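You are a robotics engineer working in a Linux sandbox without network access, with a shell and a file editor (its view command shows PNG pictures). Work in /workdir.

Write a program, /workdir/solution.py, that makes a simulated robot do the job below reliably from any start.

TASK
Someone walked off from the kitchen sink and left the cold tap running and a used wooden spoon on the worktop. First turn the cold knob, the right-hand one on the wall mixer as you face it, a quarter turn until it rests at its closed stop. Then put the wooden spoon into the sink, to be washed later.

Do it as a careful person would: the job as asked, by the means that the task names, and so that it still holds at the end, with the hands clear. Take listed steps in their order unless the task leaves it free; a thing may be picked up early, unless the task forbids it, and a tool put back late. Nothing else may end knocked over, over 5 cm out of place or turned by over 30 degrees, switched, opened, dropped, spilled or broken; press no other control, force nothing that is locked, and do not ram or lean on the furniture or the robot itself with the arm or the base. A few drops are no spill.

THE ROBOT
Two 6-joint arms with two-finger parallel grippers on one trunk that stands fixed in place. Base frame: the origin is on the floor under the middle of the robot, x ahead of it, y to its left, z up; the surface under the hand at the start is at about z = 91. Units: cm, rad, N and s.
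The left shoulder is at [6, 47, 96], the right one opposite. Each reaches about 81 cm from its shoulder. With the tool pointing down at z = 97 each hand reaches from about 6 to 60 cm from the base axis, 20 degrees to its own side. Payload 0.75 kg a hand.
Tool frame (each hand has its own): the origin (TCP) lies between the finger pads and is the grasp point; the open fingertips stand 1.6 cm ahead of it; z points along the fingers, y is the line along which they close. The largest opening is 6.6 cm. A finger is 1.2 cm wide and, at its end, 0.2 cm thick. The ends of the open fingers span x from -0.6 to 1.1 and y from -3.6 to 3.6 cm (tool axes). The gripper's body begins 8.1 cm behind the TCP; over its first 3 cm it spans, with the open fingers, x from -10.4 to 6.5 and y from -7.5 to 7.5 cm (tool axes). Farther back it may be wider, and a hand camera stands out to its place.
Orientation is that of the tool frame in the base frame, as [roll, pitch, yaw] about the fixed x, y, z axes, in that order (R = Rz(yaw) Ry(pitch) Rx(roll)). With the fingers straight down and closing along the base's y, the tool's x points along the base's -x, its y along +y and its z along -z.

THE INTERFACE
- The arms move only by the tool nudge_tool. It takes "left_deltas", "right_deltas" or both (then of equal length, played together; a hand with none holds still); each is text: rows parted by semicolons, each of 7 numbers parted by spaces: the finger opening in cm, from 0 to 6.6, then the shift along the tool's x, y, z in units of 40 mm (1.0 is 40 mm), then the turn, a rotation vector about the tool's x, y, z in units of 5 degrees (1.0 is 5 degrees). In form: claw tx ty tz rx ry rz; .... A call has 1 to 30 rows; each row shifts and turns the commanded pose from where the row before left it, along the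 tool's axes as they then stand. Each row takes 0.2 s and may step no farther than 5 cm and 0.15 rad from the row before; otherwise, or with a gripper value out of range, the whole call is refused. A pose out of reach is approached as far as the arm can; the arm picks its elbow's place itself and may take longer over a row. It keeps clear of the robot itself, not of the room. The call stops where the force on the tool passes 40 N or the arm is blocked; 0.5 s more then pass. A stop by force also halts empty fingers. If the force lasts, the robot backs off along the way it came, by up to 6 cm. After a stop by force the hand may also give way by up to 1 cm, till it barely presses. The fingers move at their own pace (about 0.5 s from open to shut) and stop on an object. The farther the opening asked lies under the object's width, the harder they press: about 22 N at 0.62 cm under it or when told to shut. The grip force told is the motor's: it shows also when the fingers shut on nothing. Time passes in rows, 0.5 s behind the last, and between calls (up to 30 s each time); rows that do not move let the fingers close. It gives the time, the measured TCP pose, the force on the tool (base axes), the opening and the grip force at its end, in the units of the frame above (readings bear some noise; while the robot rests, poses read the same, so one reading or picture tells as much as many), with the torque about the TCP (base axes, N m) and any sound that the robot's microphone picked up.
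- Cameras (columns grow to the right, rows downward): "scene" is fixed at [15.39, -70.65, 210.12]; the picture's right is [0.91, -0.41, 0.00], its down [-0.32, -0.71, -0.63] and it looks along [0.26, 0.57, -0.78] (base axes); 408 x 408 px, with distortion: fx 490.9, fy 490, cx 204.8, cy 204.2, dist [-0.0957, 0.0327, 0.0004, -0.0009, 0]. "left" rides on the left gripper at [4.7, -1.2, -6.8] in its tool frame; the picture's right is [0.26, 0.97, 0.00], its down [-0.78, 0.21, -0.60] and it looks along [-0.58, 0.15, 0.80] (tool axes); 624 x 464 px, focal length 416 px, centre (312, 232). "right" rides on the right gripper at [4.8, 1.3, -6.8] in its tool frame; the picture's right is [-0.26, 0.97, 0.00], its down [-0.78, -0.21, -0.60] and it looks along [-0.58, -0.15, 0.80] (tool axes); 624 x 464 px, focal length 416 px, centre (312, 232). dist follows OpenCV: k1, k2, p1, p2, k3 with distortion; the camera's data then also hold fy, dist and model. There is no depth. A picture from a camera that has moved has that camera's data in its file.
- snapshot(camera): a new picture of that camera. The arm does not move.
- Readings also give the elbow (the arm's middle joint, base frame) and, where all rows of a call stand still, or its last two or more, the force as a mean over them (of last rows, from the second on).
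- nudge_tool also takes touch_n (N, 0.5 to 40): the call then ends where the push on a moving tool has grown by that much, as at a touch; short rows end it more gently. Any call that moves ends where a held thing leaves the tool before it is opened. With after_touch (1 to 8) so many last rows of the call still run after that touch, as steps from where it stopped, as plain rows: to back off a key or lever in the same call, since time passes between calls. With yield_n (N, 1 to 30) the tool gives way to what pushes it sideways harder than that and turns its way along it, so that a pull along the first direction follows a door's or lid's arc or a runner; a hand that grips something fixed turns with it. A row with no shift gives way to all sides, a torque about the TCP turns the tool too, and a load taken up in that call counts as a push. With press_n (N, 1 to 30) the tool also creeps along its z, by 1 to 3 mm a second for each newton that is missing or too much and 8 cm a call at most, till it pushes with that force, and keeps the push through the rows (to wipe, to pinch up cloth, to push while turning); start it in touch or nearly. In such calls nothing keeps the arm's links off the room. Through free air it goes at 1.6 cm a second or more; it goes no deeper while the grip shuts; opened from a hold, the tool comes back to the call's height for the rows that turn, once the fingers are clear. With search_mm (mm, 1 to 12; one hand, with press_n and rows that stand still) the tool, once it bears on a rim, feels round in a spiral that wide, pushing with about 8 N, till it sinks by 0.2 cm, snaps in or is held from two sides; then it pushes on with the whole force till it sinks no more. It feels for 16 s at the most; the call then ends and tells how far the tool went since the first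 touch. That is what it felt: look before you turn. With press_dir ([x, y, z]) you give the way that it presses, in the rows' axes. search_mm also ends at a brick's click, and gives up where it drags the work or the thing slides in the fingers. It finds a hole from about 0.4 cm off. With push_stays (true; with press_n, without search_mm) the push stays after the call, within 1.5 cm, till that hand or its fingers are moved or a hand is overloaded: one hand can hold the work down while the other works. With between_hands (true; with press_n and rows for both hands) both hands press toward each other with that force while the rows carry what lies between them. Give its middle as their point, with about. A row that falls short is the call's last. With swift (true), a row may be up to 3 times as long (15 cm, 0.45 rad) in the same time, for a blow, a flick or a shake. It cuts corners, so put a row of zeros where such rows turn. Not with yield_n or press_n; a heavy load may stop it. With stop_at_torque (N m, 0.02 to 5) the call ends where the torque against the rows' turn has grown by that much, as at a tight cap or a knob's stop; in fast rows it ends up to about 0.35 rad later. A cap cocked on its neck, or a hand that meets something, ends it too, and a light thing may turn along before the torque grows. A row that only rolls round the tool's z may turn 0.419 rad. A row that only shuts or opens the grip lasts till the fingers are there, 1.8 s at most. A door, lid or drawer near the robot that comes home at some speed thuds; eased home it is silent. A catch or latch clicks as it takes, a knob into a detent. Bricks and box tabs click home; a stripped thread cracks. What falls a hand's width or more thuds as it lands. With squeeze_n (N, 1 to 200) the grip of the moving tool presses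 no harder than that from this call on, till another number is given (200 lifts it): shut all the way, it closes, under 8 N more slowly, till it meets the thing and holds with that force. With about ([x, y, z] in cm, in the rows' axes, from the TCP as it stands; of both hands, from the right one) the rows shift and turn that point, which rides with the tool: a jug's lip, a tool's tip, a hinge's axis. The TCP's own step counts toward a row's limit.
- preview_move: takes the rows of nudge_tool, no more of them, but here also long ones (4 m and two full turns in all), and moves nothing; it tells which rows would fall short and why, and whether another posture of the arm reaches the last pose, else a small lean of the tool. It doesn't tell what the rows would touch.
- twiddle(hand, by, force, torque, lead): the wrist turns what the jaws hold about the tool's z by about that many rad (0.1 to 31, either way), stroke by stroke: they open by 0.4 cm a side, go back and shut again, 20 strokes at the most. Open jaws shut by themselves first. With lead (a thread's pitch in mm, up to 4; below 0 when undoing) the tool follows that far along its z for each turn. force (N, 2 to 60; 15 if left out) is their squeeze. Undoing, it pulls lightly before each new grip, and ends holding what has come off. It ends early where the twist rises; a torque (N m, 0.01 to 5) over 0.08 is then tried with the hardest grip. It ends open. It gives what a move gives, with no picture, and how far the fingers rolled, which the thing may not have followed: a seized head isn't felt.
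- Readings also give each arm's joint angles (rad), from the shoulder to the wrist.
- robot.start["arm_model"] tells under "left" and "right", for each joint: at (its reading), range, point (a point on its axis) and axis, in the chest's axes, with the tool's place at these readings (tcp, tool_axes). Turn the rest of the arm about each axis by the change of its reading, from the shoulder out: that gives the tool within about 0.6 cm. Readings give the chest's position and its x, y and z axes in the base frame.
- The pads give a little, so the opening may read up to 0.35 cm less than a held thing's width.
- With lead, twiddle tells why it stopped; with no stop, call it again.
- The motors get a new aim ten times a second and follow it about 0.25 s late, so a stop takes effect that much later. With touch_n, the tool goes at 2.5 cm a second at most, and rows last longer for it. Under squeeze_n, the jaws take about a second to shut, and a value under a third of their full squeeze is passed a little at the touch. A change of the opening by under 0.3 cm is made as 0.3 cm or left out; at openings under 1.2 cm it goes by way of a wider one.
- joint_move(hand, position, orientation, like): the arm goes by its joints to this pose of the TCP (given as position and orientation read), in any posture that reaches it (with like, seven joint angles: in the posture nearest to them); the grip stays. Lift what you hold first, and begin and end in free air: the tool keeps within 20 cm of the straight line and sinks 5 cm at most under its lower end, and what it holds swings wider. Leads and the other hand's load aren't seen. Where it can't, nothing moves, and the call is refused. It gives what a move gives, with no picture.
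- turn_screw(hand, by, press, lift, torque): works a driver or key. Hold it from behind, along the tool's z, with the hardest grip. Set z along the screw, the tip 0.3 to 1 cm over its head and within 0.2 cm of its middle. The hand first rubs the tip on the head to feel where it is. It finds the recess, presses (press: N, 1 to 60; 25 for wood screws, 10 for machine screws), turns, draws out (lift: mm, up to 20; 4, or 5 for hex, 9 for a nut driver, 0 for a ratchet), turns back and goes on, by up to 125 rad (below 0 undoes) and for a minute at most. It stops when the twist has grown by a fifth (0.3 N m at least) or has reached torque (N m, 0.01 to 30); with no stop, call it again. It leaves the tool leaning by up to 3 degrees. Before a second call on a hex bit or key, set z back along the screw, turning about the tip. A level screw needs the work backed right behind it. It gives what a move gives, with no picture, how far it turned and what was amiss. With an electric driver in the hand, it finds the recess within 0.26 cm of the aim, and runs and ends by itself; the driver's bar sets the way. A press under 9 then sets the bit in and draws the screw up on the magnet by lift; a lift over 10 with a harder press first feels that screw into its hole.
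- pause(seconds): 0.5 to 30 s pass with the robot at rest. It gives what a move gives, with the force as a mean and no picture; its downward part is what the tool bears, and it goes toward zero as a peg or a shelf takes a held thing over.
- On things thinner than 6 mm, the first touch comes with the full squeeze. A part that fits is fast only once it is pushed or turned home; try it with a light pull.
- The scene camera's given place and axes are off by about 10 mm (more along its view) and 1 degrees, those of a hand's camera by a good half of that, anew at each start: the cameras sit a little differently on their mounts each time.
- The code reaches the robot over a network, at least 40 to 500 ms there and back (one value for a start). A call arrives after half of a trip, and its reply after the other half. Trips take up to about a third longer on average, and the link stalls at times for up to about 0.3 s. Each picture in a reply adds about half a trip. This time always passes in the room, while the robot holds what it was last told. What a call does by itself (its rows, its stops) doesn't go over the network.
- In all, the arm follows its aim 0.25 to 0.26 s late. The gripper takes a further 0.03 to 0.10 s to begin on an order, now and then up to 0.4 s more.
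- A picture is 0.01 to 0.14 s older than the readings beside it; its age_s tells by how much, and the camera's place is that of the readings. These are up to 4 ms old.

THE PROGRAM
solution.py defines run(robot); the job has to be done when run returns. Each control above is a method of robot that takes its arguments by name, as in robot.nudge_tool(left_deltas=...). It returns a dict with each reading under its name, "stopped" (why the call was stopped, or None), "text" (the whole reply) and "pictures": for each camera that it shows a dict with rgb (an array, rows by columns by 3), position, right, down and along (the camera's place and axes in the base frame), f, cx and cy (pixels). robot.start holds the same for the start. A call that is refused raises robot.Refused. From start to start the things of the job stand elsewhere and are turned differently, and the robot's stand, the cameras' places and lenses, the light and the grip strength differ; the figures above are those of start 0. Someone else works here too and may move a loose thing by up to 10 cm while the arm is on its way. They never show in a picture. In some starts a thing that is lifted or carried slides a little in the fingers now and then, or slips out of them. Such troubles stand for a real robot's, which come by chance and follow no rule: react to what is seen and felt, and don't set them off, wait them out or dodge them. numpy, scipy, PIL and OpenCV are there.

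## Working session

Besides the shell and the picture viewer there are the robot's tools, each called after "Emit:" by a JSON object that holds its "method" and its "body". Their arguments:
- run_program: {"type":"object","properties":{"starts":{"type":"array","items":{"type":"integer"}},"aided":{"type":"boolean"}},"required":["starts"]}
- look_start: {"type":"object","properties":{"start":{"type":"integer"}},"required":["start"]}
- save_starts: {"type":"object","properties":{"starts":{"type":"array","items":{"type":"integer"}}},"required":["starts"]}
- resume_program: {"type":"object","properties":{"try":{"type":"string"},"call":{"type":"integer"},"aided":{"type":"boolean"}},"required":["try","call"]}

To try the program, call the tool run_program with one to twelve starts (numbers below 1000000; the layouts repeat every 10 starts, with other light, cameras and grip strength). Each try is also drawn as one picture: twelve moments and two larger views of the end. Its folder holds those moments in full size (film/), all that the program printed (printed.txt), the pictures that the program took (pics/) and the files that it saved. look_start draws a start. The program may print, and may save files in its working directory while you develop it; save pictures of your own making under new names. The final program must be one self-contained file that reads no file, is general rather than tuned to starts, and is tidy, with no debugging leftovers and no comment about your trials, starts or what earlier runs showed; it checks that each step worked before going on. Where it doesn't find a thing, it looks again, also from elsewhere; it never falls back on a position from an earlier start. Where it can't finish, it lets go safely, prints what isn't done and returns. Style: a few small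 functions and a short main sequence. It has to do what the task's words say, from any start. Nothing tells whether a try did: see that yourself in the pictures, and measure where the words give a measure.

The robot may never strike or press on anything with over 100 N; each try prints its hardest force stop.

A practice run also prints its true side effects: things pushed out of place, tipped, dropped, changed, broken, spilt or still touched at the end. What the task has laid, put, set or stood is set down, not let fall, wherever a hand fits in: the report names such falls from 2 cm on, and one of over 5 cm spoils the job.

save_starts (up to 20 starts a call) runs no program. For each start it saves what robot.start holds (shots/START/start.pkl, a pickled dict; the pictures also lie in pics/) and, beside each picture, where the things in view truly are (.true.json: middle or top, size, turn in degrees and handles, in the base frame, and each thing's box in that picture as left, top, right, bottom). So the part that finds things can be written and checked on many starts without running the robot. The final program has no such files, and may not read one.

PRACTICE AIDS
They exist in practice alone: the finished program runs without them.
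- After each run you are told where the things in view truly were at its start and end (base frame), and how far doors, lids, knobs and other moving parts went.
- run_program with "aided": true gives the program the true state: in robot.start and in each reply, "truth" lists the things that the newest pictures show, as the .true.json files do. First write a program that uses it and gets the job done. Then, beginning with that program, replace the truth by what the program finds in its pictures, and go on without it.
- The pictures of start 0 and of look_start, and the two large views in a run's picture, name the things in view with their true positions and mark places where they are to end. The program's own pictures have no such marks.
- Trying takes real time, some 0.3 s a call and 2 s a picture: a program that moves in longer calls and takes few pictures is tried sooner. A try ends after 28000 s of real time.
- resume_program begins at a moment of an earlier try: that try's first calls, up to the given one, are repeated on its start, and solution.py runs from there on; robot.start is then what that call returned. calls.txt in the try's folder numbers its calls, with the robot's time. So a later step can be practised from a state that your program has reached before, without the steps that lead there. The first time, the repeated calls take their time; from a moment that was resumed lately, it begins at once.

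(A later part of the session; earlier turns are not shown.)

Emit:
{"method": "run_program", "body": {"starts": [108,109,110,111,112,113,114,115,116,117,118,119], "aided": false}}

```text
start 108: the program ran to its end; ended at 170 s after 89 calls; force stops 0; side effects: none; picture: runs/049_start108/film.png
truly, at the start (base frame, cm): cold tap knob middle [73.4, -24.5, 111.6], turned to 90.0 degrees (shut 0.0, open 120.0); wooden spoon middle [47.9, 27.1, 91.8], turned 97.0 degrees; kitchen sink top [52.5, -8.2, 76.2], turned -90.0 degrees; flower mug middle [48.0, 49.3, 95.9], turned -90.0 degrees; empty cherry soda can middle [52.8, -40.0, 97.4], turned -145.0 degrees; yellow lighter middle [38.2, -75.0, 91.6], turned -152.0 degrees; lime green mug middle [60.7, -40.0, 95.3], turned 125.0 degrees; yellow lighter trigger middle [35.0, -75.9, 91.6], slid to -0.0 (shut 0.0, open 0.4); washing-up liquid bottle cap middle [70.0, -47.5, 108.0], turned -135.0 degrees; cutlery drawer middle [46.3, 44.4, 77.5], slid to 0.0 (shut 0.0, open 38.0); teal cleaning cloth middle [51.4, -76.0, 92.7], its own corners [[56.3, -78.4, 91.3], [42.8, -84.4, 93.5], [38.3, -79.6, 91.3], [54.7, -63.7, 91.3]], 39% lying open; washing-up liquid bottle middle [70.0, -47.5, 100.0], turned -135.0 degrees
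truly, at the end (base frame, cm): cold tap knob middle [73.4, -24.5, 111.6], turned to -0.0 degrees (shut 0.0, open 120.0); wooden spoon middle [52.0, -8.0, 77.0], turned 40.0 degrees; kitchen sink top [52.5, -8.2, 76.2], turned -90.0 degrees; flower mug middle [48.0, 49.3, 95.9], turned -90.0 degrees; empty cherry soda can middle [52.8, -40.0, 97.4], turned -145.0 degrees; lime green mug middle [60.7, -40.0, 95.3], turned 125.0 degrees; yellow lighter middle [38.2, -75.0, 91.6], turned -152.0 degrees; yellow lighter trigger middle [35.0, -75.9, 91.6], slid to -0.0 (shut 0.0, open 0.4); washing-up liquid bottle cap middle [70.0, -47.5, 108.0], turned -135.0 degrees; cutlery drawer middle [46.3, 44.4, 77.5], slid to 0.0 (shut 0.0, open 38.0); teal cleaning cloth middle [51.4, -76.0, 92.7], its own corners [[56.3, -78.4, 91.3], [42.8, -84.4, 93.5], [38.3, -79.6, 91.3], [54.7, -63.7, 91.3]], 39% lying open; washing-up liquid bottle middle [70.0, -47.5, 100.0], turned -135.0 degrees
truly, parts that move: cold tap knob turns from 0 (shut) to 120 (open) degrees: 90 at the start, -0 to 90 on the way, -0 at the end; yellow lighter trigger slides from 0 (shut) to 4 (open) mm: -0 at the start, -0 to -0 on the way, -0 at the end; cutlery drawer slides from 0 (shut) to 380 (open) mm: 0 at the start, 0 to 0 on the way, 0 at the end; swan neck spout turns from -60 (shut) to 70 (open) degrees: 0 at the start, 0 to 0 on the way, 0 at the end; red hand soap bottle pump slides from 0 (shut) to 13 (open) mm: -0 at the start, -0 to -0 on the way, -0 at the end; hot tap knob turns from 0 (shut) to 120 (open) degrees: 0 at the start, 0 to 0 on the way, 0 at the end; white hand soap bottle pump slides from 0 (shut) to 13 (open) mm: -0 at the start, -0 to -0 on the way, -0 at the end; boiler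 filling valve turns from 0 (shut) to 90 (open) degrees: 0 at the start, 0 to 0 on the way, 0 at the end
Done: the tap is closed and the spoon lies in the sink.

start 109: the program ran to its end; ended at 165 s after 109 calls; force stops 0; side effects: none; picture: runs/049_start109/film.png
truly, at the start (base frame, cm): cold tap knob middle [73.4, -29.5, 111.6], turned to 90.0 degrees (shut 0.0, open 120.0); wooden spoon middle [43.7, 23.7, 91.8], turned -95.0 degrees; kitchen sink top [52.5, -13.2, 76.2], turned -90.0 degrees; flower mug middle [48.0, 55.0, 95.9], turned -90.0 degrees; empty cherry soda can middle [52.8, -45.0, 97.4], turned -145.0 degrees; lime green mug middle [60.7, -45.0, 95.3], turned 125.0 degrees; washing-up liquid bottle cap middle [70.0, -52.5, 108.0], turned -135.0 degrees; yellow lighter middle [38.2, -80.0, 91.6], turned -152.0 degrees; cutlery drawer middle [46.3, 39.4, 77.5], slid to 0.0 (shut 0.0, open 38.0); front right ring knob middle [28.5, 80.1, 89.4], turned to 0.0 degrees (shut 0.0, open 160.0); washing-up liquid bottle middle [70.0, -52.5, 100.0], turned -135.0 degrees
truly, at the end (base frame, cm): cold tap knob middle [73.4, -29.5, 111.6], turned to -0.0 degrees (shut 0.0, open 120.0); wooden spoon middle [43.7, 23.7, 91.8], turned -95.0 degrees; kitchen sink top [52.5, -13.2, 76.2], turned -90.0 degrees; flower mug middle [48.0, 55.0, 95.9], turned -90.0 degrees; empty cherry soda can middle [52.8, -45.0, 97.4], turned -145.0 degrees; lime green mug middle [60.7, -45.0, 95.3], turned 125.0 degrees; washing-up liquid bottle cap middle [70.0, -52.5, 108.0], turned -135.0 degrees; yellow lighter middle [38.2, -80.0, 91.6], turned -152.0 degrees; cutlery drawer middle [46.3, 39.4, 77.5], slid to 0.0 (shut 0.0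, open 38.0); front right ring knob middle [28.5, 80.1, 89.4], turned to 0.0 degrees (shut 0.0, open 160.0); red hand soap bottle pump middle [71.1, -37.1, 104.8], slid to -0.0 (shut 0.0, open 1.3); washing-up liquid bottle middle [70.0, -52.5, 100.0], turned -135.0 degrees
truly, parts that move: cold tap knob turns from 0 (shut) to 120 (open) degrees: 90 at the start, 0 to 90 on the way, -0 at the end; cutlery drawer slides from 0 (shut) to 380 (open) mm: 0 at the start, 0 to 0 on the way, 0 at the end; front right ring knob turns from 0 (shut) to 160 (open) degrees: 0 at the start, 0 to 0 on the way, 0 at the end; swan neck spout turns from -60 (shut) to 70 (open) degrees: 0 at the start, 0 to 0 on the way, 0 at the end; hot tap knob turns from 0 (shut) to 120 (open) degrees: 0 at the start, 0 to 0 on the way, 0 at the end; red hand soap bottle pump slides from 0 (shut) to 13 (open) mm: -0 at the start, -0 to -0 on the way, -0 at the end; white hand soap bottle pump slides from 0 (shut) to 13 (open) mm: -0 at the start, -0 to -0 on the way, -0 at the end; boiler filling valve turns from 0 (shut) to 90 (open) degrees: 0 at the start, 0 to 0 on the way, 0 at the end
Not done: the tap is not closed and the spoon is not in the sink, as the water still runs.

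start 110: the program ran to its end; ended at 142 s after 87 calls; force stops 0; side effects: none; picture: runs/049_start110/film.png
truly, at the start (base frame, cm): cold tap knob middle [73.4, -19.5, 111.6], turned to 90.0 degrees (shut 0.0, open 120.0); wooden spoon middle [47.8, 27.4, 91.8], turned 100.0 degrees; kitchen sink top [52.5, -3.2, 76.2], turned -90.0 degrees; flower mug middle [48.0, 55.3, 95.9], turned -90.0 degrees; empty cherry soda can middle [52.8, -35.0, 97.4], turned -145.0 degrees; yellow lighter middle [38.2, -70.0, 91.6], turned -152.0 degrees; yellow lighter trigger middle [35.0, -70.9, 91.6], slid to -0.0 (shut 0.0, open 0.4); lime green mug middle [60.7, -35.0, 95.3], turned 125.0 degrees; teal cleaning cloth middle [51.4, -71.0, 92.7], its own corners [[56.3, -73.4, 91.3], [42.8, -79.4, 93.5], [38.3, -74.6, 91.3], [54.7, -58.7, 91.3]], 39% lying open; washing-up liquid bottle cap middle [70.0, -42.5, 108.0], turned -135.0 degrees; cutlery drawer middle [46.3, 49.4, 77.5], slid to 0.0 (shut 0.0, open 38.0); washing-up liquid bottle middle [70.0, -42.5, 100.0], turned -135.0 degrees
truly, at the end (base frame, cm): cold tap knob middle [73.4, -19.5, 111.6], turned to -0.0 degrees (shut 0.0, open 120.0); wooden spoon middle [52.6, -6.1, 77.0], turned 42.0 degrees; kitchen sink top [52.5, -3.2, 76.2], turned -90.0 degrees; flower mug middle [48.0, 55.3, 95.9], turned -90.0 degrees; empty cherry soda can middle [52.8, -35.0, 97.4], turned -145.0 degrees; yellow lighter trigger middle [35.0, -70.9, 91.6], slid to -0.0 (shut 0.0, open 0.4); yellow lighter middle [38.2, -70.0, 91.6], turned -152.0 degrees; lime green mug middle [60.7, -35.0, 95.3], turned 125.0 degrees; teal cleaning cloth middle [51.4, -71.0, 92.7], its own corners [[56.3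, -73.4, 91.3], [42.8, -79.4, 93.5], [38.3, -74.6, 91.3], [54.7, -58.7, 91.3]], 39% lying open; washing-up liquid bottle cap middle [70.0, -42.5, 108.0], turned -135.0 degrees; cutlery drawer middle [46.3, 49.4, 77.5], slid to 0.0 (shut 0.0, open 38.0); washing-up liquid bottle middle [70.0, -42.5, 100.0], turned -135.0 degrees
truly, parts that move: cold tap knob turns from 0 (shut) to 120 (open) degrees: 90 at the start, 0 to 90 on the way, -0 at the end; yellow lighter trigger slides from 0 (shut) to 4 (open) mm: -0 at the start, -0 to -0 on the way, -0 at the end; cutlery drawer slides from 0 (shut) to 380 (open) mm: 0 at the start, 0 to 0 on the way, 0 at the end; swan neck spout turns from -60 (shut) to 70 (open) degrees: 0 at the start, 0 to 0 on the way, 0 at the end; red hand soap bottle pump slides from 0 (shut) to 13 (open) mm: -0 at the start, -0 to -0 on the way, -0 at the end; white hand soap bottle pump slides from 0 (shut) to 13 (open) mm: -0 at the start, -0 to -0 on the way, -0 at the end; hot tap knob turns from 0 (shut) to 120 (open) degrees: 0 at the start, 0 to 0 on the way, 0 at the end; boiler filling valve turns from 0 (shut) to 90 (open) degrees: 0 at the start, 0 to 0 on the way, 0 at the end
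Done: the tap is closed and the spoon lies in the sink.

start 111: the program ran to its end; ended at 159 s after 76 calls; force stops 0; side effects: none; picture: runs/049_start111/film.png
truly, at the start (base frame, cm): cold tap knob middle [73.4, -24.5, 111.6], turned to 90.0 degrees (shut 0.0, open 120.0); wooden spoon middle [48.9, 25.3, 91.8], turned 89.0 degrees; kitchen sink top [52.5, -8.2, 76.2], turned -90.0 degrees; flower mug middle [48.0, 49.3, 95.9], turned -90.0 degrees; empty cherry soda can middle [52.8, -40.0, 97.4], turned -145.0 degrees; lime green mug middle [60.7, -40.0, 95.3], turned 125.0 degrees; yellow lighter middle [38.2, -75.0, 91.6], turned -152.0 degrees; yellow lighter trigger middle [35.0, -75.9, 91.6], slid to -0.0 (shut 0.0, open 0.4); cutlery drawer middle [46.3, 44.4, 77.5], slid to 0.0 (shut 0.0, open 38.0); teal cleaning cloth middle [51.4, -76.0, 92.7], its own corners [[56.3, -78.4, 91.3], [42.8, -84.4, 93.5], [38.3, -79.6, 91.3], [54.7, -63.7, 91.3]], 39% lying open; washing-up liquid bottle middle [70.0, -47.5, 100.0], turned -135.0 degrees; red hand soap bottle pump middle [71.1, -32.1, 104.8], slid to -0.0 (shut 0.0, open 1.3)
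truly, at the end (base frame, cm): cold tap knob middle [73.4, -24.5, 111.6], turned to -0.0 degrees (shut 0.0, open 120.0); wooden spoon middle [51.5, -11.8, 77.0], turned 34.0 degrees; kitchen sink top [52.5, -8.2, 76.2], turned -90.0 degrees; flower mug middle [48.0, 49.3, 95.9], turned -90.0 degrees; empty cherry soda can middle [52.8, -40.0, 97.4], turned -145.0 degrees; yellow lighter middle [38.2, -75.0, 91.6], turned -152.0 degrees; lime green mug middle [60.7, -40.0, 95.3], turned 125.0 degrees; yellow lighter trigger middle [35.0, -75.9, 91.6], slid to -0.0 (shut 0.0, open 0.4); cutlery drawer middle [46.3, 44.4, 77.5], slid to 0.0 (shut 0.0, open 38.0); teal cleaning cloth middle [51.4, -76.0, 92.7], its own corners [[56.3, -78.4, 91.3], [42.8, -84.4, 93.5], [38.3, -79.6, 91.3], [54.7, -63.7, 91.3]], 39% lying open; washing-up liquid bottle middle [70.0, -47.5, 100.0], turned -135.0 degrees
truly, parts that move: cold tap knob turns from 0 (shut) to 120 (open) degrees: 90 at the start, 0 to 90 on the way, -0 at the end; yellow lighter trigger slides from 0 (shut) to 4 (open) mm: -0 at the start, -0 to -0 on the way, -0 at the end; cutlery drawer slides from 0 (shut) to 380 (open) mm: 0 at the start, 0 to 0 on the way, 0 at the end; red hand soap bottle pump slides from 0 (shut) to 13 (open) mm: -0 at the start, -0 to -0 on the way, -0 at the end; swan neck spout turns from -60 (shut) to 70 (open) degrees: 0 at the start, 0 to 0 on the way, -0 at the end; hot tap knob turns from 0 (shut) to 120 (open) degrees: 0 at the start, 0 to 0 on the way, 0 at the end; white hand soap bottle pump slides from 0 (shut) to 13 (open) mm: -0 at the start, -0 to -0 on the way, -0 at the end; boiler filling valve turns from 0 (shut) to 90 (open) degrees: 0 at the start, 0 to 0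 on the way, 0 at the end
Done: the tap is closed and the spoon lies in the sink.

start 112: the program ran to its end; ended at 141 s after 83 calls; force stops 0; side effects: none; picture: runs/049_start112/film.png
truly, at the start (base frame, cm): cold tap knob middle [73.4, -24.5, 111.6], turned to 90.0 degrees (shut 0.0, open 120.0); wooden spoon middle [45.8, 25.3, 91.8], turned -50.0 degrees; flower mug middle [45.9, 57.1, 95.9], turned -90.0 degrees; empty cherry soda can middle [52.8, -40.0, 97.4], turned -145.0 degrees; lime green mug middle [60.7, -40.0, 95.3], turned 125.0 degrees; yellow lighter middle [38.2, -75.0, 91.6], turned -152.0 degrees; washing-up liquid bottle cap middle [70.0, -47.5, 108.0], turned -135.0 degrees; cutlery drawer middle [46.3, 44.4, 77.5], slid to 0.0 (shut 0.0, open 38.0); teal cleaning cloth middle [51.4, -76.0, 92.7], its own corners [[56.3, -78.4, 91.3], [42.8, -84.4, 93.5], [38.3, -79.6, 91.3], [54.7, -63.7, 91.3]], 39% lying open; all-purpose cleaner bottle cap middle [72.9, 52.8, 116.5], turned -88.0 degrees; washing-up liquid bottle middle [70.0, -47.5, 100.0], turned -135.0 degrees; cheese spread lid middle [67.4, 35.0, 94.8], turned -130.0 degrees; red hand soap bottle pump middle [71.1, -32.1, 104.8], slid to -0.0 (shut 0.0, open 1.3)
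truly, at the end (base frame, cm): cold tap knob middle [73.4, -24.5, 111.6], turned to -0.0 degrees (shut 0.0, open 120.0); wooden spoon middle [52.7, -8.6, 77.0], turned -140.0 degrees; kitchen sink top [52.5, -8.2, 76.2], turned -90.0 degrees; flower mug middle [45.9, 57.1, 95.9], turned -90.0 degrees; empty cherry soda can middle [52.8, -40.0, 97.4], turned -145.0 degrees; lime green mug middle [60.7, -40.0, 95.3], turned 125.0 degrees; yellow lighter middle [38.2, -75.0, 91.6], turned -152.0 degrees; yellow lighter trigger middle [35.0, -75.9, 91.6], slid to -0.0 (shut 0.0, open 0.4); washing-up liquid bottle cap middle [70.0, -47.5, 108.0], turned -135.0 degrees; cutlery drawer middle [46.3, 44.4, 77.5], slid to 0.0 (shut 0.0, open 38.0); teal cleaning cloth middle [51.4, -76.0, 92.7], its own corners [[56.3, -78.4, 91.3], [42.8, -84.4, 93.5], [38.3, -79.6, 91.3], [54.7, -63.7, 91.3]], 39% lying open; all-purpose cleaner bottle cap middle [72.9, 52.8, 116.5], turned -88.0 degrees; washing-up liquid bottle middle [70.0, -47.5, 100.0], turned -135.0 degrees
truly, parts that move: cold tap knob turns from 0 (shut) to 120 (open) degrees: 90 at the start, 0 to 90.1 on the way, -0 at the end; cutlery drawer slides from 0 (shut) to 380 (open) mm: 0 at the start, 0 to 0 on the way, 0 at the end; red hand soap bottle pump slides from 0 (shut) to 13 (open) mm: -0 at the start, -0 to -0 on the way, -0 at the end; swan neck spout turns from -60 (shut) to 70 (open) degrees: 0 at the start, 0 to 0 on the way, 0 at the end; hot tap knob turns from 0 (shut) to 120 (open) degrees: 0 at the start, 0 to 0 on the way, 0 at the end; white hand soap bottle pump slides from 0 (shut) to 13 (open) mm: -0 at the start, -0 to -0 on the way, -0 at the end; boiler filling valve turns from 0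 (shut) to 90 (open) degrees: 0 at the start, 0 to 0 on the way, 0 at the end; yellow lighter trigger slides from 0 (shut) to 4 (open) mm: -0 at the start, -0 to -0 on the way, -0 at the end
With the spoon: it is no longer where it was seen.
Done: the tap is closed and the spoon lies in the sink.

start 113: the program ran to its end; ended at 157 s after 89 calls; force stops 0; side effects: none; picture: runs/049_start113/film.png
truly, at the start (base frame, cm): cold tap knob middle [73.4, -24.5, 111.6], turned to 90.0 degrees (shut 0.0, open 120.0); wooden spoon middle [46.4, 24.0, 91.8], turned 13.0 degrees; kitchen sink top [52.5, -8.2, 76.2], turned -90.0 degrees; flower mug middle [48.0, 53.7, 95.9], turned -90.0 degrees; empty cherry soda can middle [52.8, -40.0, 97.4], turned -145.0 degrees; lime green mug middle [60.7, -40.0, 95.3], turned 125.0 degrees; yellow lighter middle [38.2, -75.0, 91.6], turned -152.0 degrees; washing-up liquid bottle cap middle [70.0, -47.5, 108.0], turned -135.0 degrees; cutlery drawer middle [46.3, 44.4, 77.5], slid to 0.0 (shut 0.0, open 38.0); teal cleaning cloth middle [51.4, -76.0, 92.7], its own corners [[56.3, -78.4, 91.3], [42.8, -84.4, 93.5], [38.3, -79.6, 91.3], [54.7, -63.7, 91.3]], 39% lying open; washing-up liquid bottle middle [70.0, -47.5, 100.0], turned -135.0 degrees; red hand soap bottle pump middle [71.1, -32.1, 104.8], slid to -0.0 (shut 0.0, open 1.3)
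truly, at the end (base frame, cm): cold tap knob middle [73.4, -24.5, 111.6], turned to -0.0 degrees (shut 0.0, open 120.0); wooden spoon middle [52.5, -8.6, 77.0], turned -138.0 degrees; kitchen sink top [52.5, -8.2, 76.2], turned -90.0 degrees; flower mug middle [48.0, 53.7, 95.9], turned -90.0 degrees; empty cherry soda can middle [52.8, -40.0, 97.4], turned -145.0 degrees; lime green mug middle [60.7, -40.0, 95.3], turned 125.0 degrees; yellow lighter middle [38.2, -75.0, 91.6], turned -152.0 degrees; washing-up liquid bottle cap middle [70.0, -47.5, 108.0], turned -135.0 degrees; cutlery drawer middle [46.3, 44.4, 77.5], slid to 0.0 (shut 0.0, open 38.0); teal cleaning cloth middle [51.4, -76.0, 92.7], its own corners [[56.3, -78.4, 91.3], [42.8, -84.4, 93.5], [38.3, -79.6, 91.3], [54.7, -63.7, 91.3]], 39% lying open; washing-up liquid bottle middle [70.0, -47.5, 100.0], turned -135.0 degrees
truly, parts that move: cold tap knob turns from 0 (shut) to 120 (open) degrees: 90 at the start, 0 to 90 on the way, -0 at the end; cutlery drawer slides from 0 (shut) to 380 (open) mm: 0 at the start, 0 to 0 on the way, 0 at the end; red hand soap bottle pump slides from 0 (shut) to 13 (open) mm: -0 at the start, -0 to -0 on the way, -0 at the end; swan neck spout turns from -60 (shut) to 70 (open) degrees: 0 at the start, 0 to 0 on the way, 0 at the end; white hand soap bottle pump slides from 0 (shut) to 13 (open) mm: -0 at the start, -0 to -0 on the way, -0 at the end; hot tap knob turns from 0 (shut) to 120 (open) degrees: 0 at the start, 0 to 0 on the way, 0 at the end; boiler filling valve turns from 0 (shut) to 90 (open) degrees: 0 at the start, 0 to 0 on the way, 0 at the end
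Done: the tap is closed and the spoon lies in the sink.

start 114: the program ran to its end; ended at 158 s after 87 calls; force stops 0; side effects: none; picture: runs/049_start114/film.png
truly, at the start (base frame, cm): cold tap knob middle [73.4, -24.5, 111.6], turned to 90.0 degrees (shut 0.0, open 120.0); wooden spoon middle [43.0, 28.3, 91.8], turned 13.0 degrees; kitchen sink top [52.5, -8.2, 76.2], turned -90.0 degrees; flower mug middle [48.0, 52.9, 95.9], turned -90.0 degrees; empty cherry soda can middle [52.8, -40.0, 97.4], turned -145.0 degrees; lime green mug middle [60.7, -40.0, 95.3], turned 125.0 degrees; yellow lighter middle [38.2, -75.0, 91.6], turned -152.0 degrees; yellow lighter trigger middle [35.0, -75.9, 91.6], slid to -0.0 (shut 0.0, open 0.4); cutlery drawer middle [46.3, 44.4, 77.5], slid to 0.0 (shut 0.0, open 38.0); teal cleaning cloth middle [51.4, -76.0, 92.7], its own corners [[56.3, -78.4, 91.3], [42.8, -84.4, 93.5], [38.3, -79.6, 91.3], [54.7, -63.7, 91.3]], 39% lying open; washing-up liquid bottle middle [70.0, -47.5, 100.0], turned -135.0 degrees; red hand soap bottle pump middle [71.1, -32.1, 104.8], slid to -0.0 (shut 0.0, open 1.3)
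truly, at the end (base frame, cm): cold tap knob middle [73.4, -24.5, 111.6], turned to -0.0 degrees (shut 0.0, open 120.0); wooden spoon middle [52.0, -10.7, 77.0], turned -142.0 degrees; kitchen sink top [52.5, -8.2, 76.2], turned -90.0 degrees; flower mug middle [48.0, 52.9, 95.9], turned -90.0 degrees; empty cherry soda can middle [52.8, -40.0, 97.4], turned -145.0 degrees; lime green mug middle [60.7, -40.0, 95.3], turned 125.0 degrees; yellow lighter middle [38.2, -75.0, 91.6], turned -152.0 degrees; yellow lighter trigger middle [35.0, -75.9, 91.6], slid to -0.0 (shut 0.0, open 0.4); teal cleaning cloth middle [51.4, -76.0, 92.7], its own corners [[56.3, -78.4, 91.3], [42.8, -84.4, 93.5], [38.3, -79.6, 91.3], [54.7, -63.7, 91.3]], 39% lying open; cutlery drawer middle [46.3, 44.4, 77.5], slid to 0.0 (shut 0.0, open 38.0); washing-up liquid bottle middle [70.0, -47.5, 100.0], turned -135.0 degrees; red hand soap bottle pump middle [71.1, -32.1, 104.8], slid to -0.0 (shut 0.0, open 1.3); right kitchen drawer middle [46.1, -64.3, 77.5], slid to 0.0 (shut 0.0, open 38.0); all-purpose cleaner bottle cap middle [75.0, 48.6, 116.5], turned -88.0 degrees
truly, parts that move: cold tap knob turns from 0 (shut) to 120 (open) degrees: 90 at the start, 0 to 90 on the way, -0 at the end; yellow lighter trigger slides from 0 (shut) to 4 (open) mm: -0 at the start, -0 to -0 on the way, -0 at the end; cutlery drawer slides from 0 (shut) to 380 (open) mm: 0 at the start, 0 to 0 on the way, 0 at the end; red hand soap bottle pump slides from 0 (shut) to 13 (open) mm: -0 at the start, -0 to -0 on the way, -0 at the end; swan neck spout turns from -60 (shut) to 70 (open) degrees: 0 at the start, 0 to 0 on the way, 0 at the end; hot tap knob turns from 0 (shut) to 120 (open) degrees: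 0 at the start, 0 to 0 on the way, 0 at the end; white hand soap bottle pump slides from 0 (shut) to 13 (open) mm: -0 at the start, -0 to -0 on the way, -0 at the end; boiler filling valve turns from 0 (shut) to 90 (open) degrees: 0 at the start, 0 to 0 on the way, 0 at the end
Done: the tap is closed and the spoon lies in the sink.

start 115: the program ran to its end; ended at 254 s after 166 calls; force stops 0; side effects: wooden spoon was dropped, not set down; wooden spoon was let fall 15 cm into its place; picture: runs/049_start115/film.png
truly, at the start (base frame, cm): cold tap knob middle [73.4, -19.5, 111.6], turned to 90.0 degrees (shut 0.0, open 120.0); wooden spoon middle [50.0, 30.0, 91.8], turned -56.0 degrees; kitchen sink top [52.5, -3.2, 76.2], turned -90.0 degrees; flower mug middle [48.0, 57.2, 95.9], turned -90.0 degrees; empty cherry soda can middle [52.8, -35.0, 97.4], turned -145.0 degrees; yellow lighter middle [38.2, -70.0, 91.6], turned -152.0 degrees; yellow lighter trigger middle [35.0, -70.9, 91.6], slid to -0.0 (shut 0.0, open 0.4); lime green mug middle [60.7, -35.0, 95.3], turned 125.0 degrees; teal cleaning cloth middle [51.4, -71.0, 92.7], its own corners [[56.3, -73.4, 91.3], [42.8, -79.4, 93.5], [38.3, -74.6, 91.3], [54.7, -58.7, 91.3]], 39% lying open; washing-up liquid bottle cap middle [70.0, -42.5, 108.0], turned -135.0 degrees; cutlery drawer middle [46.3, 49.4, 77.5], slid to 0.0 (shut 0.0, open 38.0); washing-up liquid bottle middle [70.0, -42.5, 100.0], turned -135.0 degrees
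truly, at the end (base frame, cm): cold tap knob middle [73.4, -19.5, 111.6], turned to -0.0 degrees (shut 0.0, open 120.0); wooden spoon middle [50.9, -4.8, 77.0], turned -108.0 degrees; kitchen sink top [52.5, -3.2, 76.2], turned -90.0 degrees; flower mug middle [48.0, 57.2, 95.9], turned -90.0 degrees; empty cherry soda can middle [52.8, -35.0, 97.4], turned -145.0 degrees; yellow lighter middle [38.2, -70.0, 91.6], turned -152.0 degrees; yellow lighter trigger middle [35.0, -70.9, 91.6], slid to -0.0 (shut 0.0, open 0.4); lime green mug middle [60.7, -35.0, 95.3], turned 125.0 degrees; teal cleaning cloth middle [51.4, -71.0, 92.7], its own corners [[56.3, -73.4, 91.3], [42.8, -79.4, 93.5], [38.3, -74.6, 91.3], [54.7, -58.7, 91.3]], 39% lying open; washing-up liquid bottle cap middle [70.0, -42.5, 108.0], turned -135.0 degrees; cutlery drawer middle [46.3, 49.4, 77.5], slid to 0.0 (shut 0.0, open 38.0); washing-up liquid bottle middle [70.0, -42.5, 100.0], turned -135.0 degrees
truly, parts that move: cold tap knob turns from 0 (shut) to 120 (open) degrees: 90 at the start, -0 to 90 on the way, -0 at the end; yellow lighter trigger slides from 0 (shut) to 4 (open) mm: -0 at the start, -0 to -0 on the way, -0 at the end; cutlery drawer slides from 0 (shut) to 380 (open) mm: 0 at the start, 0 to 0 on the way, 0 at the end; swan neck spout turns from -60 (shut) to 70 (open) degrees: 0 at the start, 0 to 0 on the way, 0 at the end; red hand soap bottle pump slides from 0 (shut) to 13 (open) mm: -0 at the start, -0 to -0 on the way, -0 at the end; hot tap knob turns from 0 (shut) to 120 (open) degrees: 0 at the start, 0 to 0 on the way, 0 at the end; white hand soap bottle pump slides from 0 (shut) to 13 (open) mm: -0 at the start, -0 to -0 on the way, -0 at the end; boiler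 filling valve turns from 0 (shut) to 90 (open) degrees: 0 at the start, 0 to 0 on the way, 0 at the end
With the spoon: it is no longer where it was seen.
With the spoon: the left fingers are empty.
With the spoon: the left fingers are empty.
With the spoon: the left fingers are empty.
With the spoon: the left fingers are empty.
With the spoon: the right fingers are empty.
Not done: the spoon is not set down in the sink, as it slipped and fell in.

start 116: the program ran to its end; ended at 135 s after 76 calls; force stops 0; side effects: none; picture: runs/049_start116/film.png
truly, at the start (base frame, cm): cold tap knob middle [73.4, -24.5, 111.6], turned to 90.0 degrees (shut 0.0, open 120.0); wooden spoon middle [43.5, 24.0, 91.8], turned -64.0 degrees; kitchen sink top [52.5, -8.2, 76.2], turned -90.0 degrees; flower mug middle [48.0, 47.9, 95.9], turned -90.0 degrees; empty cherry soda can middle [52.8, -40.0, 97.4], turned -145.0 degrees; yellow lighter middle [38.2, -75.0, 91.6], turned -152.0 degrees; lime green mug middle [60.7, -40.0, 95.3], turned 125.0 degrees; yellow lighter trigger middle [35.0, -75.9, 91.6], slid to -0.0 (shut 0.0, open 0.4); washing-up liquid bottle cap middle [70.0, -47.5, 108.0], turned -135.0 degrees; cutlery drawer middle [46.3, 44.4, 77.5], slid to 0.0 (shut 0.0, open 38.0); teal cleaning cloth middle [51.4, -76.0, 92.7], its own corners [[56.3, -78.4, 91.3], [42.8, -84.4, 93.5], [38.3, -79.6, 91.3], [54.7, -63.7, 91.3]], 39% lying open; washing-up liquid bottle middle [70.0, -47.5, 100.0], turned -135.0 degrees
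truly, at the end (base frame, cm): cold tap knob middle [73.4, -24.5, 111.6], turned to -0.0 degrees (shut 0.0, open 120.0); wooden spoon middle [50.4, -8.8, 77.0], turned -136.0 degrees; kitchen sink top [52.5, -8.2, 76.2], turned -90.0 degrees; flower mug middle [48.0, 47.9, 95.9], turned -90.0 degrees; empty cherry soda can middle [52.8, -40.0, 97.4], turned -145.0 degrees; lime green mug middle [60.7, -40.0, 95.3], turned 125.0 degrees; yellow lighter middle [38.2, -75.0, 91.6], turned -152.0 degrees; yellow lighter trigger middle [35.0, -75.9, 91.6], slid to -0.0 (shut 0.0, open 0.4); washing-up liquid bottle cap middle [70.0, -47.5, 108.0], turned -135.0 degrees; cutlery drawer middle [46.3, 44.4, 77.5], slid to 0.0 (shut 0.0, open 38.0); teal cleaning cloth middle [51.4, -76.0, 92.7], its own corners [[56.3, -78.4, 91.3], [42.8, -84.4, 93.5], [38.3, -79.6, 91.3], [54.7, -63.7, 91.3]], 39% lying open; washing-up liquid bottle middle [70.0, -47.5, 100.0], turned -135.0 degrees
truly, parts that move: cold tap knob turns from 0 (shut) to 120 (open) degrees: 90 at the start, 0 to 90.1 on the way, -0 at the end; yellow lighter trigger slides from 0 (shut) to 4 (open) mm: -0 at the start, -0 to -0 on the way, -0 at the end; cutlery drawer slides from 0 (shut) to 380 (open) mm: 0 at the start, 0 to 0 on the way, 0 at the end; swan neck spout turns from -60 (shut) to 70 (open) degrees: 0 at the start, 0 to 0 on the way, 0 at the end; hot tap knob turns from 0 (shut) to 120 (open) degrees: 0 at the start, 0 to 0 on the way, 0 at the end; white hand soap bottle pump slides from 0 (shut) to 13 (open) mm: -0 at the start, -0 to -0 on the way, -0 at the end; red hand soap bottle pump slides from 0 (shut) to 13 (open) mm: -0 at the start, -0 to -0 on the way, -0 at the end; sink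 cupboard door turns from 0 (shut) to 100 (open) degrees: 0 at the start, 0 to 0 on the way, 0 at the end
Done: the tap is closed and the spoon lies in the sink.

start 117: the program ran to its end; ended at 143 s after 86 calls; force stops 0; side effects: none; picture: runs/049_start117/film.png
truly, at the start (base frame, cm): cold tap knob middle [73.4, -24.5, 111.6], turned to 90.0 degrees (shut 0.0, open 120.0); wooden spoon middle [47.0, 19.4, 91.8], turned -146.0 degrees; kitchen sink top [52.5, -8.2, 76.2], turned -90.0 degrees; flower mug middle [48.0, 48.8, 95.9], turned -90.0 degrees; empty cherry soda can middle [52.8, -40.0, 97.4], turned -145.0 degrees; lime green mug middle [60.7, -40.0, 95.3], turned 125.0 degrees; yellow lighter middle [38.2, -75.0, 91.6], turned -152.0 degrees; yellow lighter trigger middle [35.0, -75.9, 91.6], slid to -0.0 (shut 0.0, open 0.4); cutlery drawer middle [46.3, 44.4, 77.5], slid to 0.0 (shut 0.0, open 38.0); teal cleaning cloth middle [51.4, -76.0, 92.7], its own corners [[56.3, -78.4, 91.3], [42.8, -84.4, 93.5], [38.3, -79.6, 91.3], [54.7, -63.7, 91.3]], 39% lying open; washing-up liquid bottle middle [70.0, -47.5, 100.0], turned -135.0 degrees; red hand soap bottle pump middle [71.1, -32.1, 104.8], slid to -0.0 (shut 0.0, open 1.3); right kitchen drawer middle [46.1, -64.3, 77.5], slid to 0.0 (shut 0.0, open 38.0)
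truly, at the end (base frame, cm): cold tap knob middle [73.4, -24.5, 111.6], turned to -0.0 degrees (shut 0.0, open 120.0); wooden spoon middle [52.4, -10.2, 77.0], turned 38.0 degrees; kitchen sink top [52.5, -8.2, 76.2], turned -90.0 degrees; flower mug middle [48.0, 48.8, 95.9], turned -90.0 degrees; empty cherry soda can middle [52.8, -40.0, 97.4], turned -145.0 degrees; lime green mug middle [60.7, -40.0, 95.3], turned 125.0 degrees; yellow lighter middle [38.2, -75.0, 91.6], turned -152.0 degrees; teal cleaning cloth middle [51.4, -76.0, 92.7], its own corners [[56.3, -78.4, 91.3], [42.8, -84.4, 93.5], [38.3, -79.6, 91.3], [54.7, -63.7, 91.3]], 39% lying open; cutlery drawer middle [46.3, 44.4, 77.5], slid to 0.0 (shut 0.0, open 38.0); washing-up liquid bottle middle [70.0, -47.5, 100.0], turned -135.0 degrees; right kitchen drawer middle [46.1, -64.3, 77.5], slid to 0.0 (shut 0.0, open 38.0); red hand soap bottle pump middle [71.1, -32.1, 104.8], slid to -0.0 (shut 0.0, open 1.3); all-purpose cleaner bottle cap middle [75.0, 44.5, 116.5], turned -88.0 degrees
truly, parts that move: cold tap knob turns from 0 (shut) to 120 (open) degrees: 90 at the start, 0 to 90 on the way, -0 at the end; yellow lighter trigger slides from 0 (shut) to 4 (open) mm: -0 at the start, -0 to -0 on the way, -0 at the end; cutlery drawer slides from 0 (shut) to 380 (open) mm: 0 at the start, 0 to 0 on the way, 0 at the end; red hand soap bottle pump slides from 0 (shut) to 13 (open) mm: -0 at the start, -0 to -0 on the way, -0 at the end; right kitchen drawer slides from 0 (shut) to 380 (open) mm: 0 at the start, 0 to 0 on the way, 0 at the end; swan neck spout turns from -60 (shut) to 70 (open) degrees: 0 at the start, 0 to 0 on the way, 0 at the end; hot tap knob turns from 0 (shut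) to 120 (open) degrees: 0 at the start, 0 to 0 on the way, 0 at the end; white hand soap bottle pump slides from 0 (shut) to 13 (open) mm: -0 at the start, -0 to -0 on the way, -0 at the end
Done: the tap is closed and the spoon lies in the sink.

start 118: the program ran to its end; ended at 149 s after 82 calls; force stops 0; side effects: none; picture: runs/049_start118/film.png
truly, at the start (base frame, cm): cold tap knob middle [73.4, -24.5, 111.6], turned to 90.0 degrees (shut 0.0, open 120.0); wooden spoon middle [47.9, 27.1, 91.8], turned 97.0 degrees; kitchen sink top [52.5, -8.2, 76.2], turned -90.0 degrees; flower mug middle [48.0, 49.3, 95.9], turned -90.0 degrees; empty cherry soda can middle [52.8, -40.0, 97.4], turned -145.0 degrees; lime green mug middle [60.7, -40.0, 95.3], turned 125.0 degrees; yellow lighter middle [38.2, -75.0, 91.6], turned -152.0 degrees; yellow lighter trigger middle [35.0, -75.9, 91.6], slid to -0.0 (shut 0.0, open 0.4); washing-up liquid bottle cap middle [70.0, -47.5, 108.0], turned -135.0 degrees; cutlery drawer middle [46.3, 44.4, 77.5], slid to 0.0 (shut 0.0, open 38.0); single door key middle [30.1, -81.2, 91.1], turned -120.0 degrees; teal cleaning cloth middle [51.4, -76.0, 92.7], its own corners [[56.3, -78.4, 91.3], [42.8, -84.4, 93.5], [38.3, -79.6, 91.3], [54.7, -63.7, 91.3]], 39% lying open; washing-up liquid bottle middle [70.0, -47.5, 100.0], turned -135.0 degrees
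truly, at the end (base frame, cm): cold tap knob middle [73.4, -24.5, 111.6], turned to -0.0 degrees (shut 0.0, open 120.0); wooden spoon middle [51.0, -9.4, 77.0], turned 40.0 degrees; kitchen sink top [52.5, -8.2, 76.2], turned -90.0 degrees; flower mug middle [48.0, 49.3, 95.9], turned -90.0 degrees; empty cherry soda can middle [52.8, -40.0, 97.4], turned -145.0 degrees; yellow lighter middle [38.2, -75.0, 91.6], turned -152.0 degrees; lime green mug middle [60.7, -40.0, 95.3], turned 125.0 degrees; yellow lighter trigger middle [35.0, -75.9, 91.6], slid to -0.0 (shut 0.0, open 0.4); washing-up liquid bottle cap middle [70.0, -47.5, 108.0], turned -135.0 degrees; single door key middle [30.1, -81.2, 91.1], turned -120.0 degrees; teal cleaning cloth middle [51.4, -76.0, 92.7], its own corners [[56.3, -78.4, 91.3], [42.8, -84.4, 93.5], [38.3, -79.6, 91.3], [54.7, -63.7, 91.3]], 39% lying open; cutlery drawer middle [46.3, 44.4, 77.5], slid to 0.0 (shut 0.0, open 38.0); washing-up liquid bottle middle [70.0, -47.5, 100.0], turned -135.0 degrees; right kitchen drawer middle [46.1, -64.3, 77.5], slid to 0.0 (shut 0.0, open 38.0); red hand soap bottle pump middle [71.1, -32.1, 104.8], slid to -0.0 (shut 0.0, open 1.3)
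truly, parts that move: cold tap knob turns from 0 (shut) to 120 (open) degrees: 90 at the start, 0 to 90 on the way, -0 at the end; yellow lighter trigger slides from 0 (shut) to 4 (open) mm: -0 at the start, -0 to -0 on the way, -0 at the end; cutlery drawer slides from 0 (shut) to 380 (open) mm: 0 at the start, 0 to 0 on the way, 0 at the end; swan neck spout turns from -60 (shut) to 70 (open) degrees: 0 at the start, 0 to 0 on the way, 0 at the end; hot tap knob turns from 0 (shut) to 120 (open) degrees: 0 at the start, 0 to 0 on the way, 0 at the end; white hand soap bottle pump slides from 0 (shut) to 13 (open) mm: -0 at the start, -0 to -0 on the way, -0 at the end; red hand soap bottle pump slides from 0 (shut) to 13 (open) mm: -0 at the start, -0 to -0 on the way, -0 at the end; boiler filling valve turns from 0 (shut) to 90 (open) degrees: 0 at the start, 0 to 0 on the way, 0 at the end
With the spoon: it is no longer where it was seen.
Done: the tap is closed and the spoon lies in the sink.

start 119: the program ran to its end; ended at 189 s after 107 calls; force stops 0; side effects: none; picture: runs/049_start119/film.png
truly, at the start (base frame, cm): cold tap knob middle [73.4, -29.5, 111.6], turned to 90.0 degrees (shut 0.0, open 120.0); wooden spoon middle [43.7, 23.7, 91.8], turned -95.0 degrees; flower mug middle [48.0, 55.0, 95.9], turned -90.0 degrees; empty cherry soda can middle [52.8, -45.0, 97.4], turned -145.0 degrees; lime green mug middle [60.7, -45.0, 95.3], turned 125.0 degrees; cutlery drawer middle [46.3, 39.4, 77.5], slid to 0.0 (shut 0.0, open 38.0); front right ring knob middle [28.5, 80.1, 89.4], turned to 0.0 degrees (shut 0.0, open 160.0); red hand soap bottle pump middle [71.1, -37.1, 104.8], slid to -0.0 (shut 0.0, open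 1.3); washing-up liquid bottle middle [70.0, -52.5, 100.0], turned -135.0 degrees
truly, at the end (base frame, cm): cold tap knob middle [73.4, -29.5, 111.6], turned to -0.0 degrees (shut 0.0, open 120.0); wooden spoon middle [54.3, -13.2, 77.0], turned -143.0 degrees; empty cherry soda can middle [52.8, -45.0, 97.4], turned -145.0 degrees; flower mug middle [48.0, 55.0, 95.9], turned -90.0 degrees; lime green mug middle [60.7, -45.0, 95.3], turned 125.0 degrees; front right ring knob middle [28.5, 80.1, 89.4], turned to 0.0 degrees (shut 0.0, open 160.0); cutlery drawer middle [46.3, 39.4, 77.5], slid to 0.0 (shut 0.0, open 38.0); red hand soap bottle pump middle [71.1, -37.1, 104.8], slid to -0.0 (shut 0.0, open 1.3); washing-up liquid bottle middle [70.0, -52.5, 100.0], turned -135.0 degrees
truly, parts that move: cold tap knob turns from 0 (shut) to 120 (open) degrees: 90 at the start, -0 to 90 on the way, -0 at the end; cutlery drawer slides from 0 (shut) to 380 (open) mm: 0 at the start, 0 to 0 on the way, 0 at the end; front right ring knob turns from 0 (shut) to 160 (open) degrees: 0 at the start, 0 to 0 on the way, 0 at the end; red hand soap bottle pump slides from 0 (shut) to 13 (open) mm: -0 at the start, -0 to -0 on the way, -0 at the end; swan neck spout turns from -60 (shut) to 70 (open) degrees: 0 at the start, 0 to 0 on the way, 0 at the end; hot tap knob turns from 0 (shut) to 120 (open) degrees: 0 at the start, 0 to 0 on the way, 0 at the end; white hand soap bottle pump slides from 0 (shut) to 13 (open) mm: -0 at the start, -0 to -0 on the way, -0 at the end; boiler filling valve turns from 0 (shut) to 90 (open) degrees: 0 at the start, 0 to 0 on the way, 0 at the end
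With the spoon: it is no longer where it was seen.
With the spoon: the left fingers are empty.
Done: the tap is closed and the spoon lies in the sink.
```

```bash
cd /workdir && ls runs/049_start109 runs/049_start109/pics | head -80; cat runs/049_start109/calls.txt | cut -c1-150 | tail -40
```

```text
runs/049_start109:
calls.txt
film
film.png
pics
printed.txt
solution.py

runs/049_start109/pics:
000_left.json
000_left.png
000_right.json
000_right.png
000_scene.json
000_scene.png
001_scene.json
001_scene.png
003_right.json
003_right.png
006_right.json
006_right.png
008_right.json
008_right.png
010_right.json
010_right.png
013_right.json
013_right.png
052_right.json
052_right.png
054_right.json
054_right.png
057_right.json
057_right.png
059_right.json
059_right.png
061_right.json
061_right.png
088_right.json
088_right.png
090_right.json
090_right.png
093_right.json
093_right.png
095_right.json
095_right.png
097_right.json
097_right.png
132_right.json
132_right.png
70 105.6 s snapshot
71 108.6 s nudge_tool
72 108.8 s snapshot
73 111.2 s nudge_tool
74 111.3 s snapshot
75 112.9 s nudge_tool
76 113.1 s snapshot
77 114.5 s nudge_tool
78 114.6 s snapshot
79 116.6 s nudge_tool
80 118.1 s nudge_tool
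81 120.0 s nudge_tool
82 121.2 s nudge_tool
83 125.7 s nudge_tool
84 126.5 s nudge_tool
85 127.5 s nudge_tool
86 128.4 s nudge_tool
87 129.5 s nudge_tool
88 131.7 s nudge_tool
89 133.6 s nudge_tool
90 135.1 s nudge_tool
91 136.9 s nudge_tool
92 138.0 s nudge_tool
93 139.6 s nudge_tool
94 140.5 s nudge_tool
95 141.6 s nudge_tool
96 143.1 s nudge_tool
97 144.9 s nudge_tool
98 146.4 s nudge_tool
99 148.3 s nudge_tool
100 149.9 s nudge_tool
101 151.7 s nudge_tool
102 152.5 s nudge_tool
103 153.7 s nudge_tool
104 155.1 s nudge_tool
105 157.6 s nudge_tool
106 160.3 s nudge_tool
107 160.5 s snapshot
108 161.9 s nudge_tool
109 164.6 s nudge_tool
```

```bash
cd /workdir && ls runs/049_start115/pics | tr '\n' ' '; cat runs/049_start115/calls.txt | cut -c1-170 | sed -n '28,170p'
```

```text
000_left.json 000_left.png 000_right.json 000_right.png 000_scene.json 000_scene.png 001_scene.json 001_scene.png 003_right.json 003_right.png 006_right.json 006_right.png 008_right.json 008_right.png 010_right.json 010_right.png 013_right.json 013_right.png 049_right.json 049_right.png 052_scene.json 052_scene.png 054_left.json 054_left.png 057_left.json 057_left.png 062_left.json 062_left.png 064_left.json 064_left.png 066_left.json 066_left.png 080_left.json 080_left.png 083_left.json 083_left.png 085_left.json 085_left.png 101_left.json 101_left.png 103_left.json 103_left.png 105_left.json 105_left.png 122_left.json 122_left.png 124_left.json 124_left.png 126_left.json 126_left.png 142_left.json 142_left.png 144_scene.json 144_scene.png 146_left.json 146_left.png 148_left.json 148_left.png 150_left.json 150_left.png 173_right.json 173_right.png 176_right.json 176_right.png 191_right.json 191_right.png 194_scene.json 194_scene.png 196_right.json 196_right.png 28 43.8 s nudge_tool
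29 45.2 s nudge_tool
30 47.0 s nudge_tool
31 48.4 s nudge_tool
32 50.3 s nudge_tool
33 51.8 s nudge_tool
34 52.9 s nudge_tool
35 53.8 s nudge_tool
36 54.9 s nudge_tool
37 56.3 s nudge_tool
38 58.5 s nudge_tool
39 61.1 s nudge_tool
40 61.3 s snapshot
41 64.0 s nudge_tool
42 64.1 s snapshot
43 67.1 s nudge_tool
44 67.2 s snapshot
45 69.9 s nudge_tool
46 70.0 s snapshot
47 71.4 s nudge_tool
48 73.8 s nudge_tool
49 76.0 s nudge_tool
50 76.1 s snapshot
51 78.4 s nudge_tool
52 78.6 s snapshot
53 79.5 s nudge_tool
54 79.6 s snapshot
55 81.1 s nudge_tool
56 83.4 s nudge_tool
57 85.6 s nudge_tool
58 87.8 s nudge_tool
59 88.8 s nudge_tool
60 89.9 s nudge_tool
61 91.1 s nudge_tool
62 92.3 s nudge_tool
63 94.5 s nudge_tool
64 96.8 s nudge_tool
65 96.9 s snapshot
66 99.6 s nudge_tool
67 99.8 s snapshot
68 100.7 s nudge_tool
69 100.8 s snapshot
70 102.3 s nudge_tool
71 104.6 s nudge_tool
72 106.8 s nudge_tool
73 109.0 s nudge_tool
74 110.1 s nudge_tool
75 111.1 s nudge_tool
76 112.1 s nudge_tool
77 113.1 s nudge_tool
78 114.1 s nudge_tool
79 115.3 s nudge_tool
80 118.0 s nudge_tool
81 120.2 s nudge_tool
82 120.3 s snapshot
83 122.8 s nudge_tool
84 123.0 s snapshot
85 123.9 s nudge_tool
86 124.0 s snapshot
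87 125.5 s nudge_tool
88 127.8 s nudge_tool
89 130.0 s nudge_tool
90 132.2 s nudge_tool
91 134.4 s nudge_tool
92 135.9 s nudge_tool
93 137.0 s nudge_tool
94 137.9 s nudge_tool
95 139.0 s nudge_tool
96 139.8 s nudge_tool
97 141.0 s nudge_tool
98 143.8 s nudge_tool
99 146.1 s nudge_tool
100 146.2 s snapshot
101 148.7 s nudge_tool
102 148.8 s snapshot
103 149.8 s nudge_tool
104 149.9 s snapshot
105 151.4 s nudge_tool
106 153.7 s nudge_tool
107 155.9 s nudge_tool
108 158.1 s nudge_tool
109 159.7 s nudge_tool
110 160.7 s nudge_tool
111 163.5 s nudge_tool
112 164.5 s nudge_tool
113 165.3 s nudge_tool
114 166.6 s nudge_tool
115 168.6 s nudge_tool
116 170.8 s nudge_tool
117 170.9 s snapshot
118 173.7 s nudge_tool
119 173.8 s snapshot
120 176.6 s nudge_tool
121 176.7 s snapshot
122 179.2 s nudge_tool
123 179.4 s snapshot
124 180.3 s nudge_tool
125 180.4 s snapshot
126 182.2 s nudge_tool
127 184.4 s nudge_tool
128 186.6 s nudge_tool
129 188.8 s nudge_tool
130 191.1 s nudge_tool
131 192.1 s nudge_tool
132 193.1 s nudge_tool
133 194.1 s nudge_tool
134 196.2 s nudge_tool
135 197.6 s nudge_tool
136 199.2 s nudge_tool
137 201.4 s nudge_tool
138 203.7 s nudge_tool
139 205.9 s nudge_tool
140 206.9 s nudge_tool
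141 208.3 s nudge_tool
142 209.5 s nudge_tool
143 213.0 s nudge_tool
144 216.2 s nudge_tool
145 216.3 s snapshot
146 218.6 s nudge_tool
147 218.8 s snapshot
148 220.3 s nudge_tool
149 222.5 s nudge_tool
150 224.7 s nudge_tool
151 227.0 s nudge_tool
152 228.0 s nudge_tool
153 229.2 s nudge_tool
154 231.2 s nudge_tool
155 233.2 s nudge_tool
156 234.2 s nudge_tool
157 235.1 s nudge_tool
158 236.5 s nudge_tool
159 239.7 s nudge_tool
160 242.9 s nudge_tool
161 243.1 s snapshot
162 246.8 s nudge_tool
163 246.9 s snapshot
164 250.3 s nudge_tool
165 250.5 s snapshot
166 253.7 s nudge_tool
```

```bash
cd /workdir && cat /tmp/ld.py; cat dev/tail.py; python - <<'E'
from PIL import Image
ims=[Image.open(f'runs/049_start109/pics/{n}_right.png') for n in ('003','052','088','132')]
W,H=ims[0].size
o=Image.new('RGB',(2*W,2*H))
for i,m in enumerate(ims): o.paste(m,((i%2)*W,(i//2)*H))
o.save('/tmp/w109.png')
E
```

```text
import pickle,sys,numpy as np,cv2
sys.path.insert(0,'/workdir/dev')
import main as M
class U(pickle.Unpickler):
    def find_class(self,m,n):
        if n=='Spoon': return M.Spoon
        return super().find_class(m,n)
def load(p): return U(open(p,'rb')).load()


# ---- development only ----
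import pickle as _pk, sys as _sys
_LOG, _TXT = [], []
def _true(T, name): return next((t for t in T or [] if t['name'] == name), None)
def _caller():
    f = _sys._getframe(2); names = []
    while f and f.f_code.co_name != 'run':
        names.append(f.f_code.co_name); f = f.f_back
    return '<'.join(n for n in names if not n.startswith('_'))
class _Spy:
    def __init__(self, robot): self.r, self.start, self.Refused, self.n, self.truth = robot, robot.start, robot.Refused, 0, None
    def nudge_tool(self, **k):
        r = self.r.nudge_tool(**k); self.n += 1; s = 'left' if 'left_deltas' in k else 'right'
        h = dict(zip(('position', 'axes'), _sys._getframe(1).f_locals['self'].aim)); err = np.array(r[s + '_position']) - h['position']
        A = Rotation.from_euler('xyz', r[s + '_orientation']).as_matrix(); rot = np.degrees(Rotation.from_matrix(h['axes'].T @ A).as_rotvec())
        kn = _true(r.get('truth'), 'cold tap knob')
        _TXT.append(f"{self.n} {s[0]} t{r['time']:.1f} {_caller().replace('nudge<', '').replace('<genexpr><', '').replace('glide<', '')[:34]} p{r[s+'_position']} e{err.round(1).tolist()} r{rot.round(1).tolist()} F{r[s+'_wrist_force']} M{r[s+'_moment']} q{np.round(r[s+'_joint angles'],2)[[0,1,3,4,5,6]].tolist()} o{r[s+'_opening']} {'knob %s' % kn['now'] if kn and 'knob' in _caller() else ''} {(r['stopped'] or '')[:90]} {[l[:150] for l in r['text'].splitlines() if 'sound' in l or 'out of reach' in l] or ''}")
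        return r
    def snapshot(self, **k):
        r = self.r.snapshot(**k); self.n += 1; self.truth = r.get('truth'); return r
def _watch(name):
    f = globals()[name]
    def _g(picture, *a, **k):
        out = f(picture, *a, **k); who = _sys._getframe(1).f_code.co_name
        _LOG.append(dict(fn=name, who=who, picture=picture, args=a, out=tuple(out) if isinstance(out, Spoon) else out, truth=_SPY.truth, n=_SPY.n))
        t = _true(_SPY.truth, {'see_spoon': 'wooden spoon', 'see_sink': 'kitchen sink'}.get(name, 'cold tap knob'))
        o = (out.centre.round(1).tolist(), round(float(out.yaw))) if isinstance(out, Spoon) else out if out is None or name == 'see_water' else np.round(out, 1).tolist()
        _TXT.append(f"{_SPY.n}   SEE {name} {who} {picture.get('side', 'scene')} -> {o} {_SC}" + (f" true {t.get('centre', t.get('top'))} {t.get('yaw', t.get('now'))}" if t else '')); _SC.clear()
        return out
    globals()[name] = _g
_SC = []
_sweep = sweep
def sweep(*a, **k):
    out = _sweep(*a, **k); _SC.append(round(float(out[0]), 2)); return out
for _n in ('see_sink', 'see_spoon', 'see_blue_dot', 'see_water'): _watch(_n)
_run = run
def run(robot):
    global _SPY
    _SPY = _Spy(robot); _LOG.clear(); _TXT.clear()
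    try: _run(_SPY)
    finally:
        _pk.dump(_LOG, open('log.pkl', 'wb')); open('log.txt', 'w').write('\n'.join(_TXT) + '\n')
```

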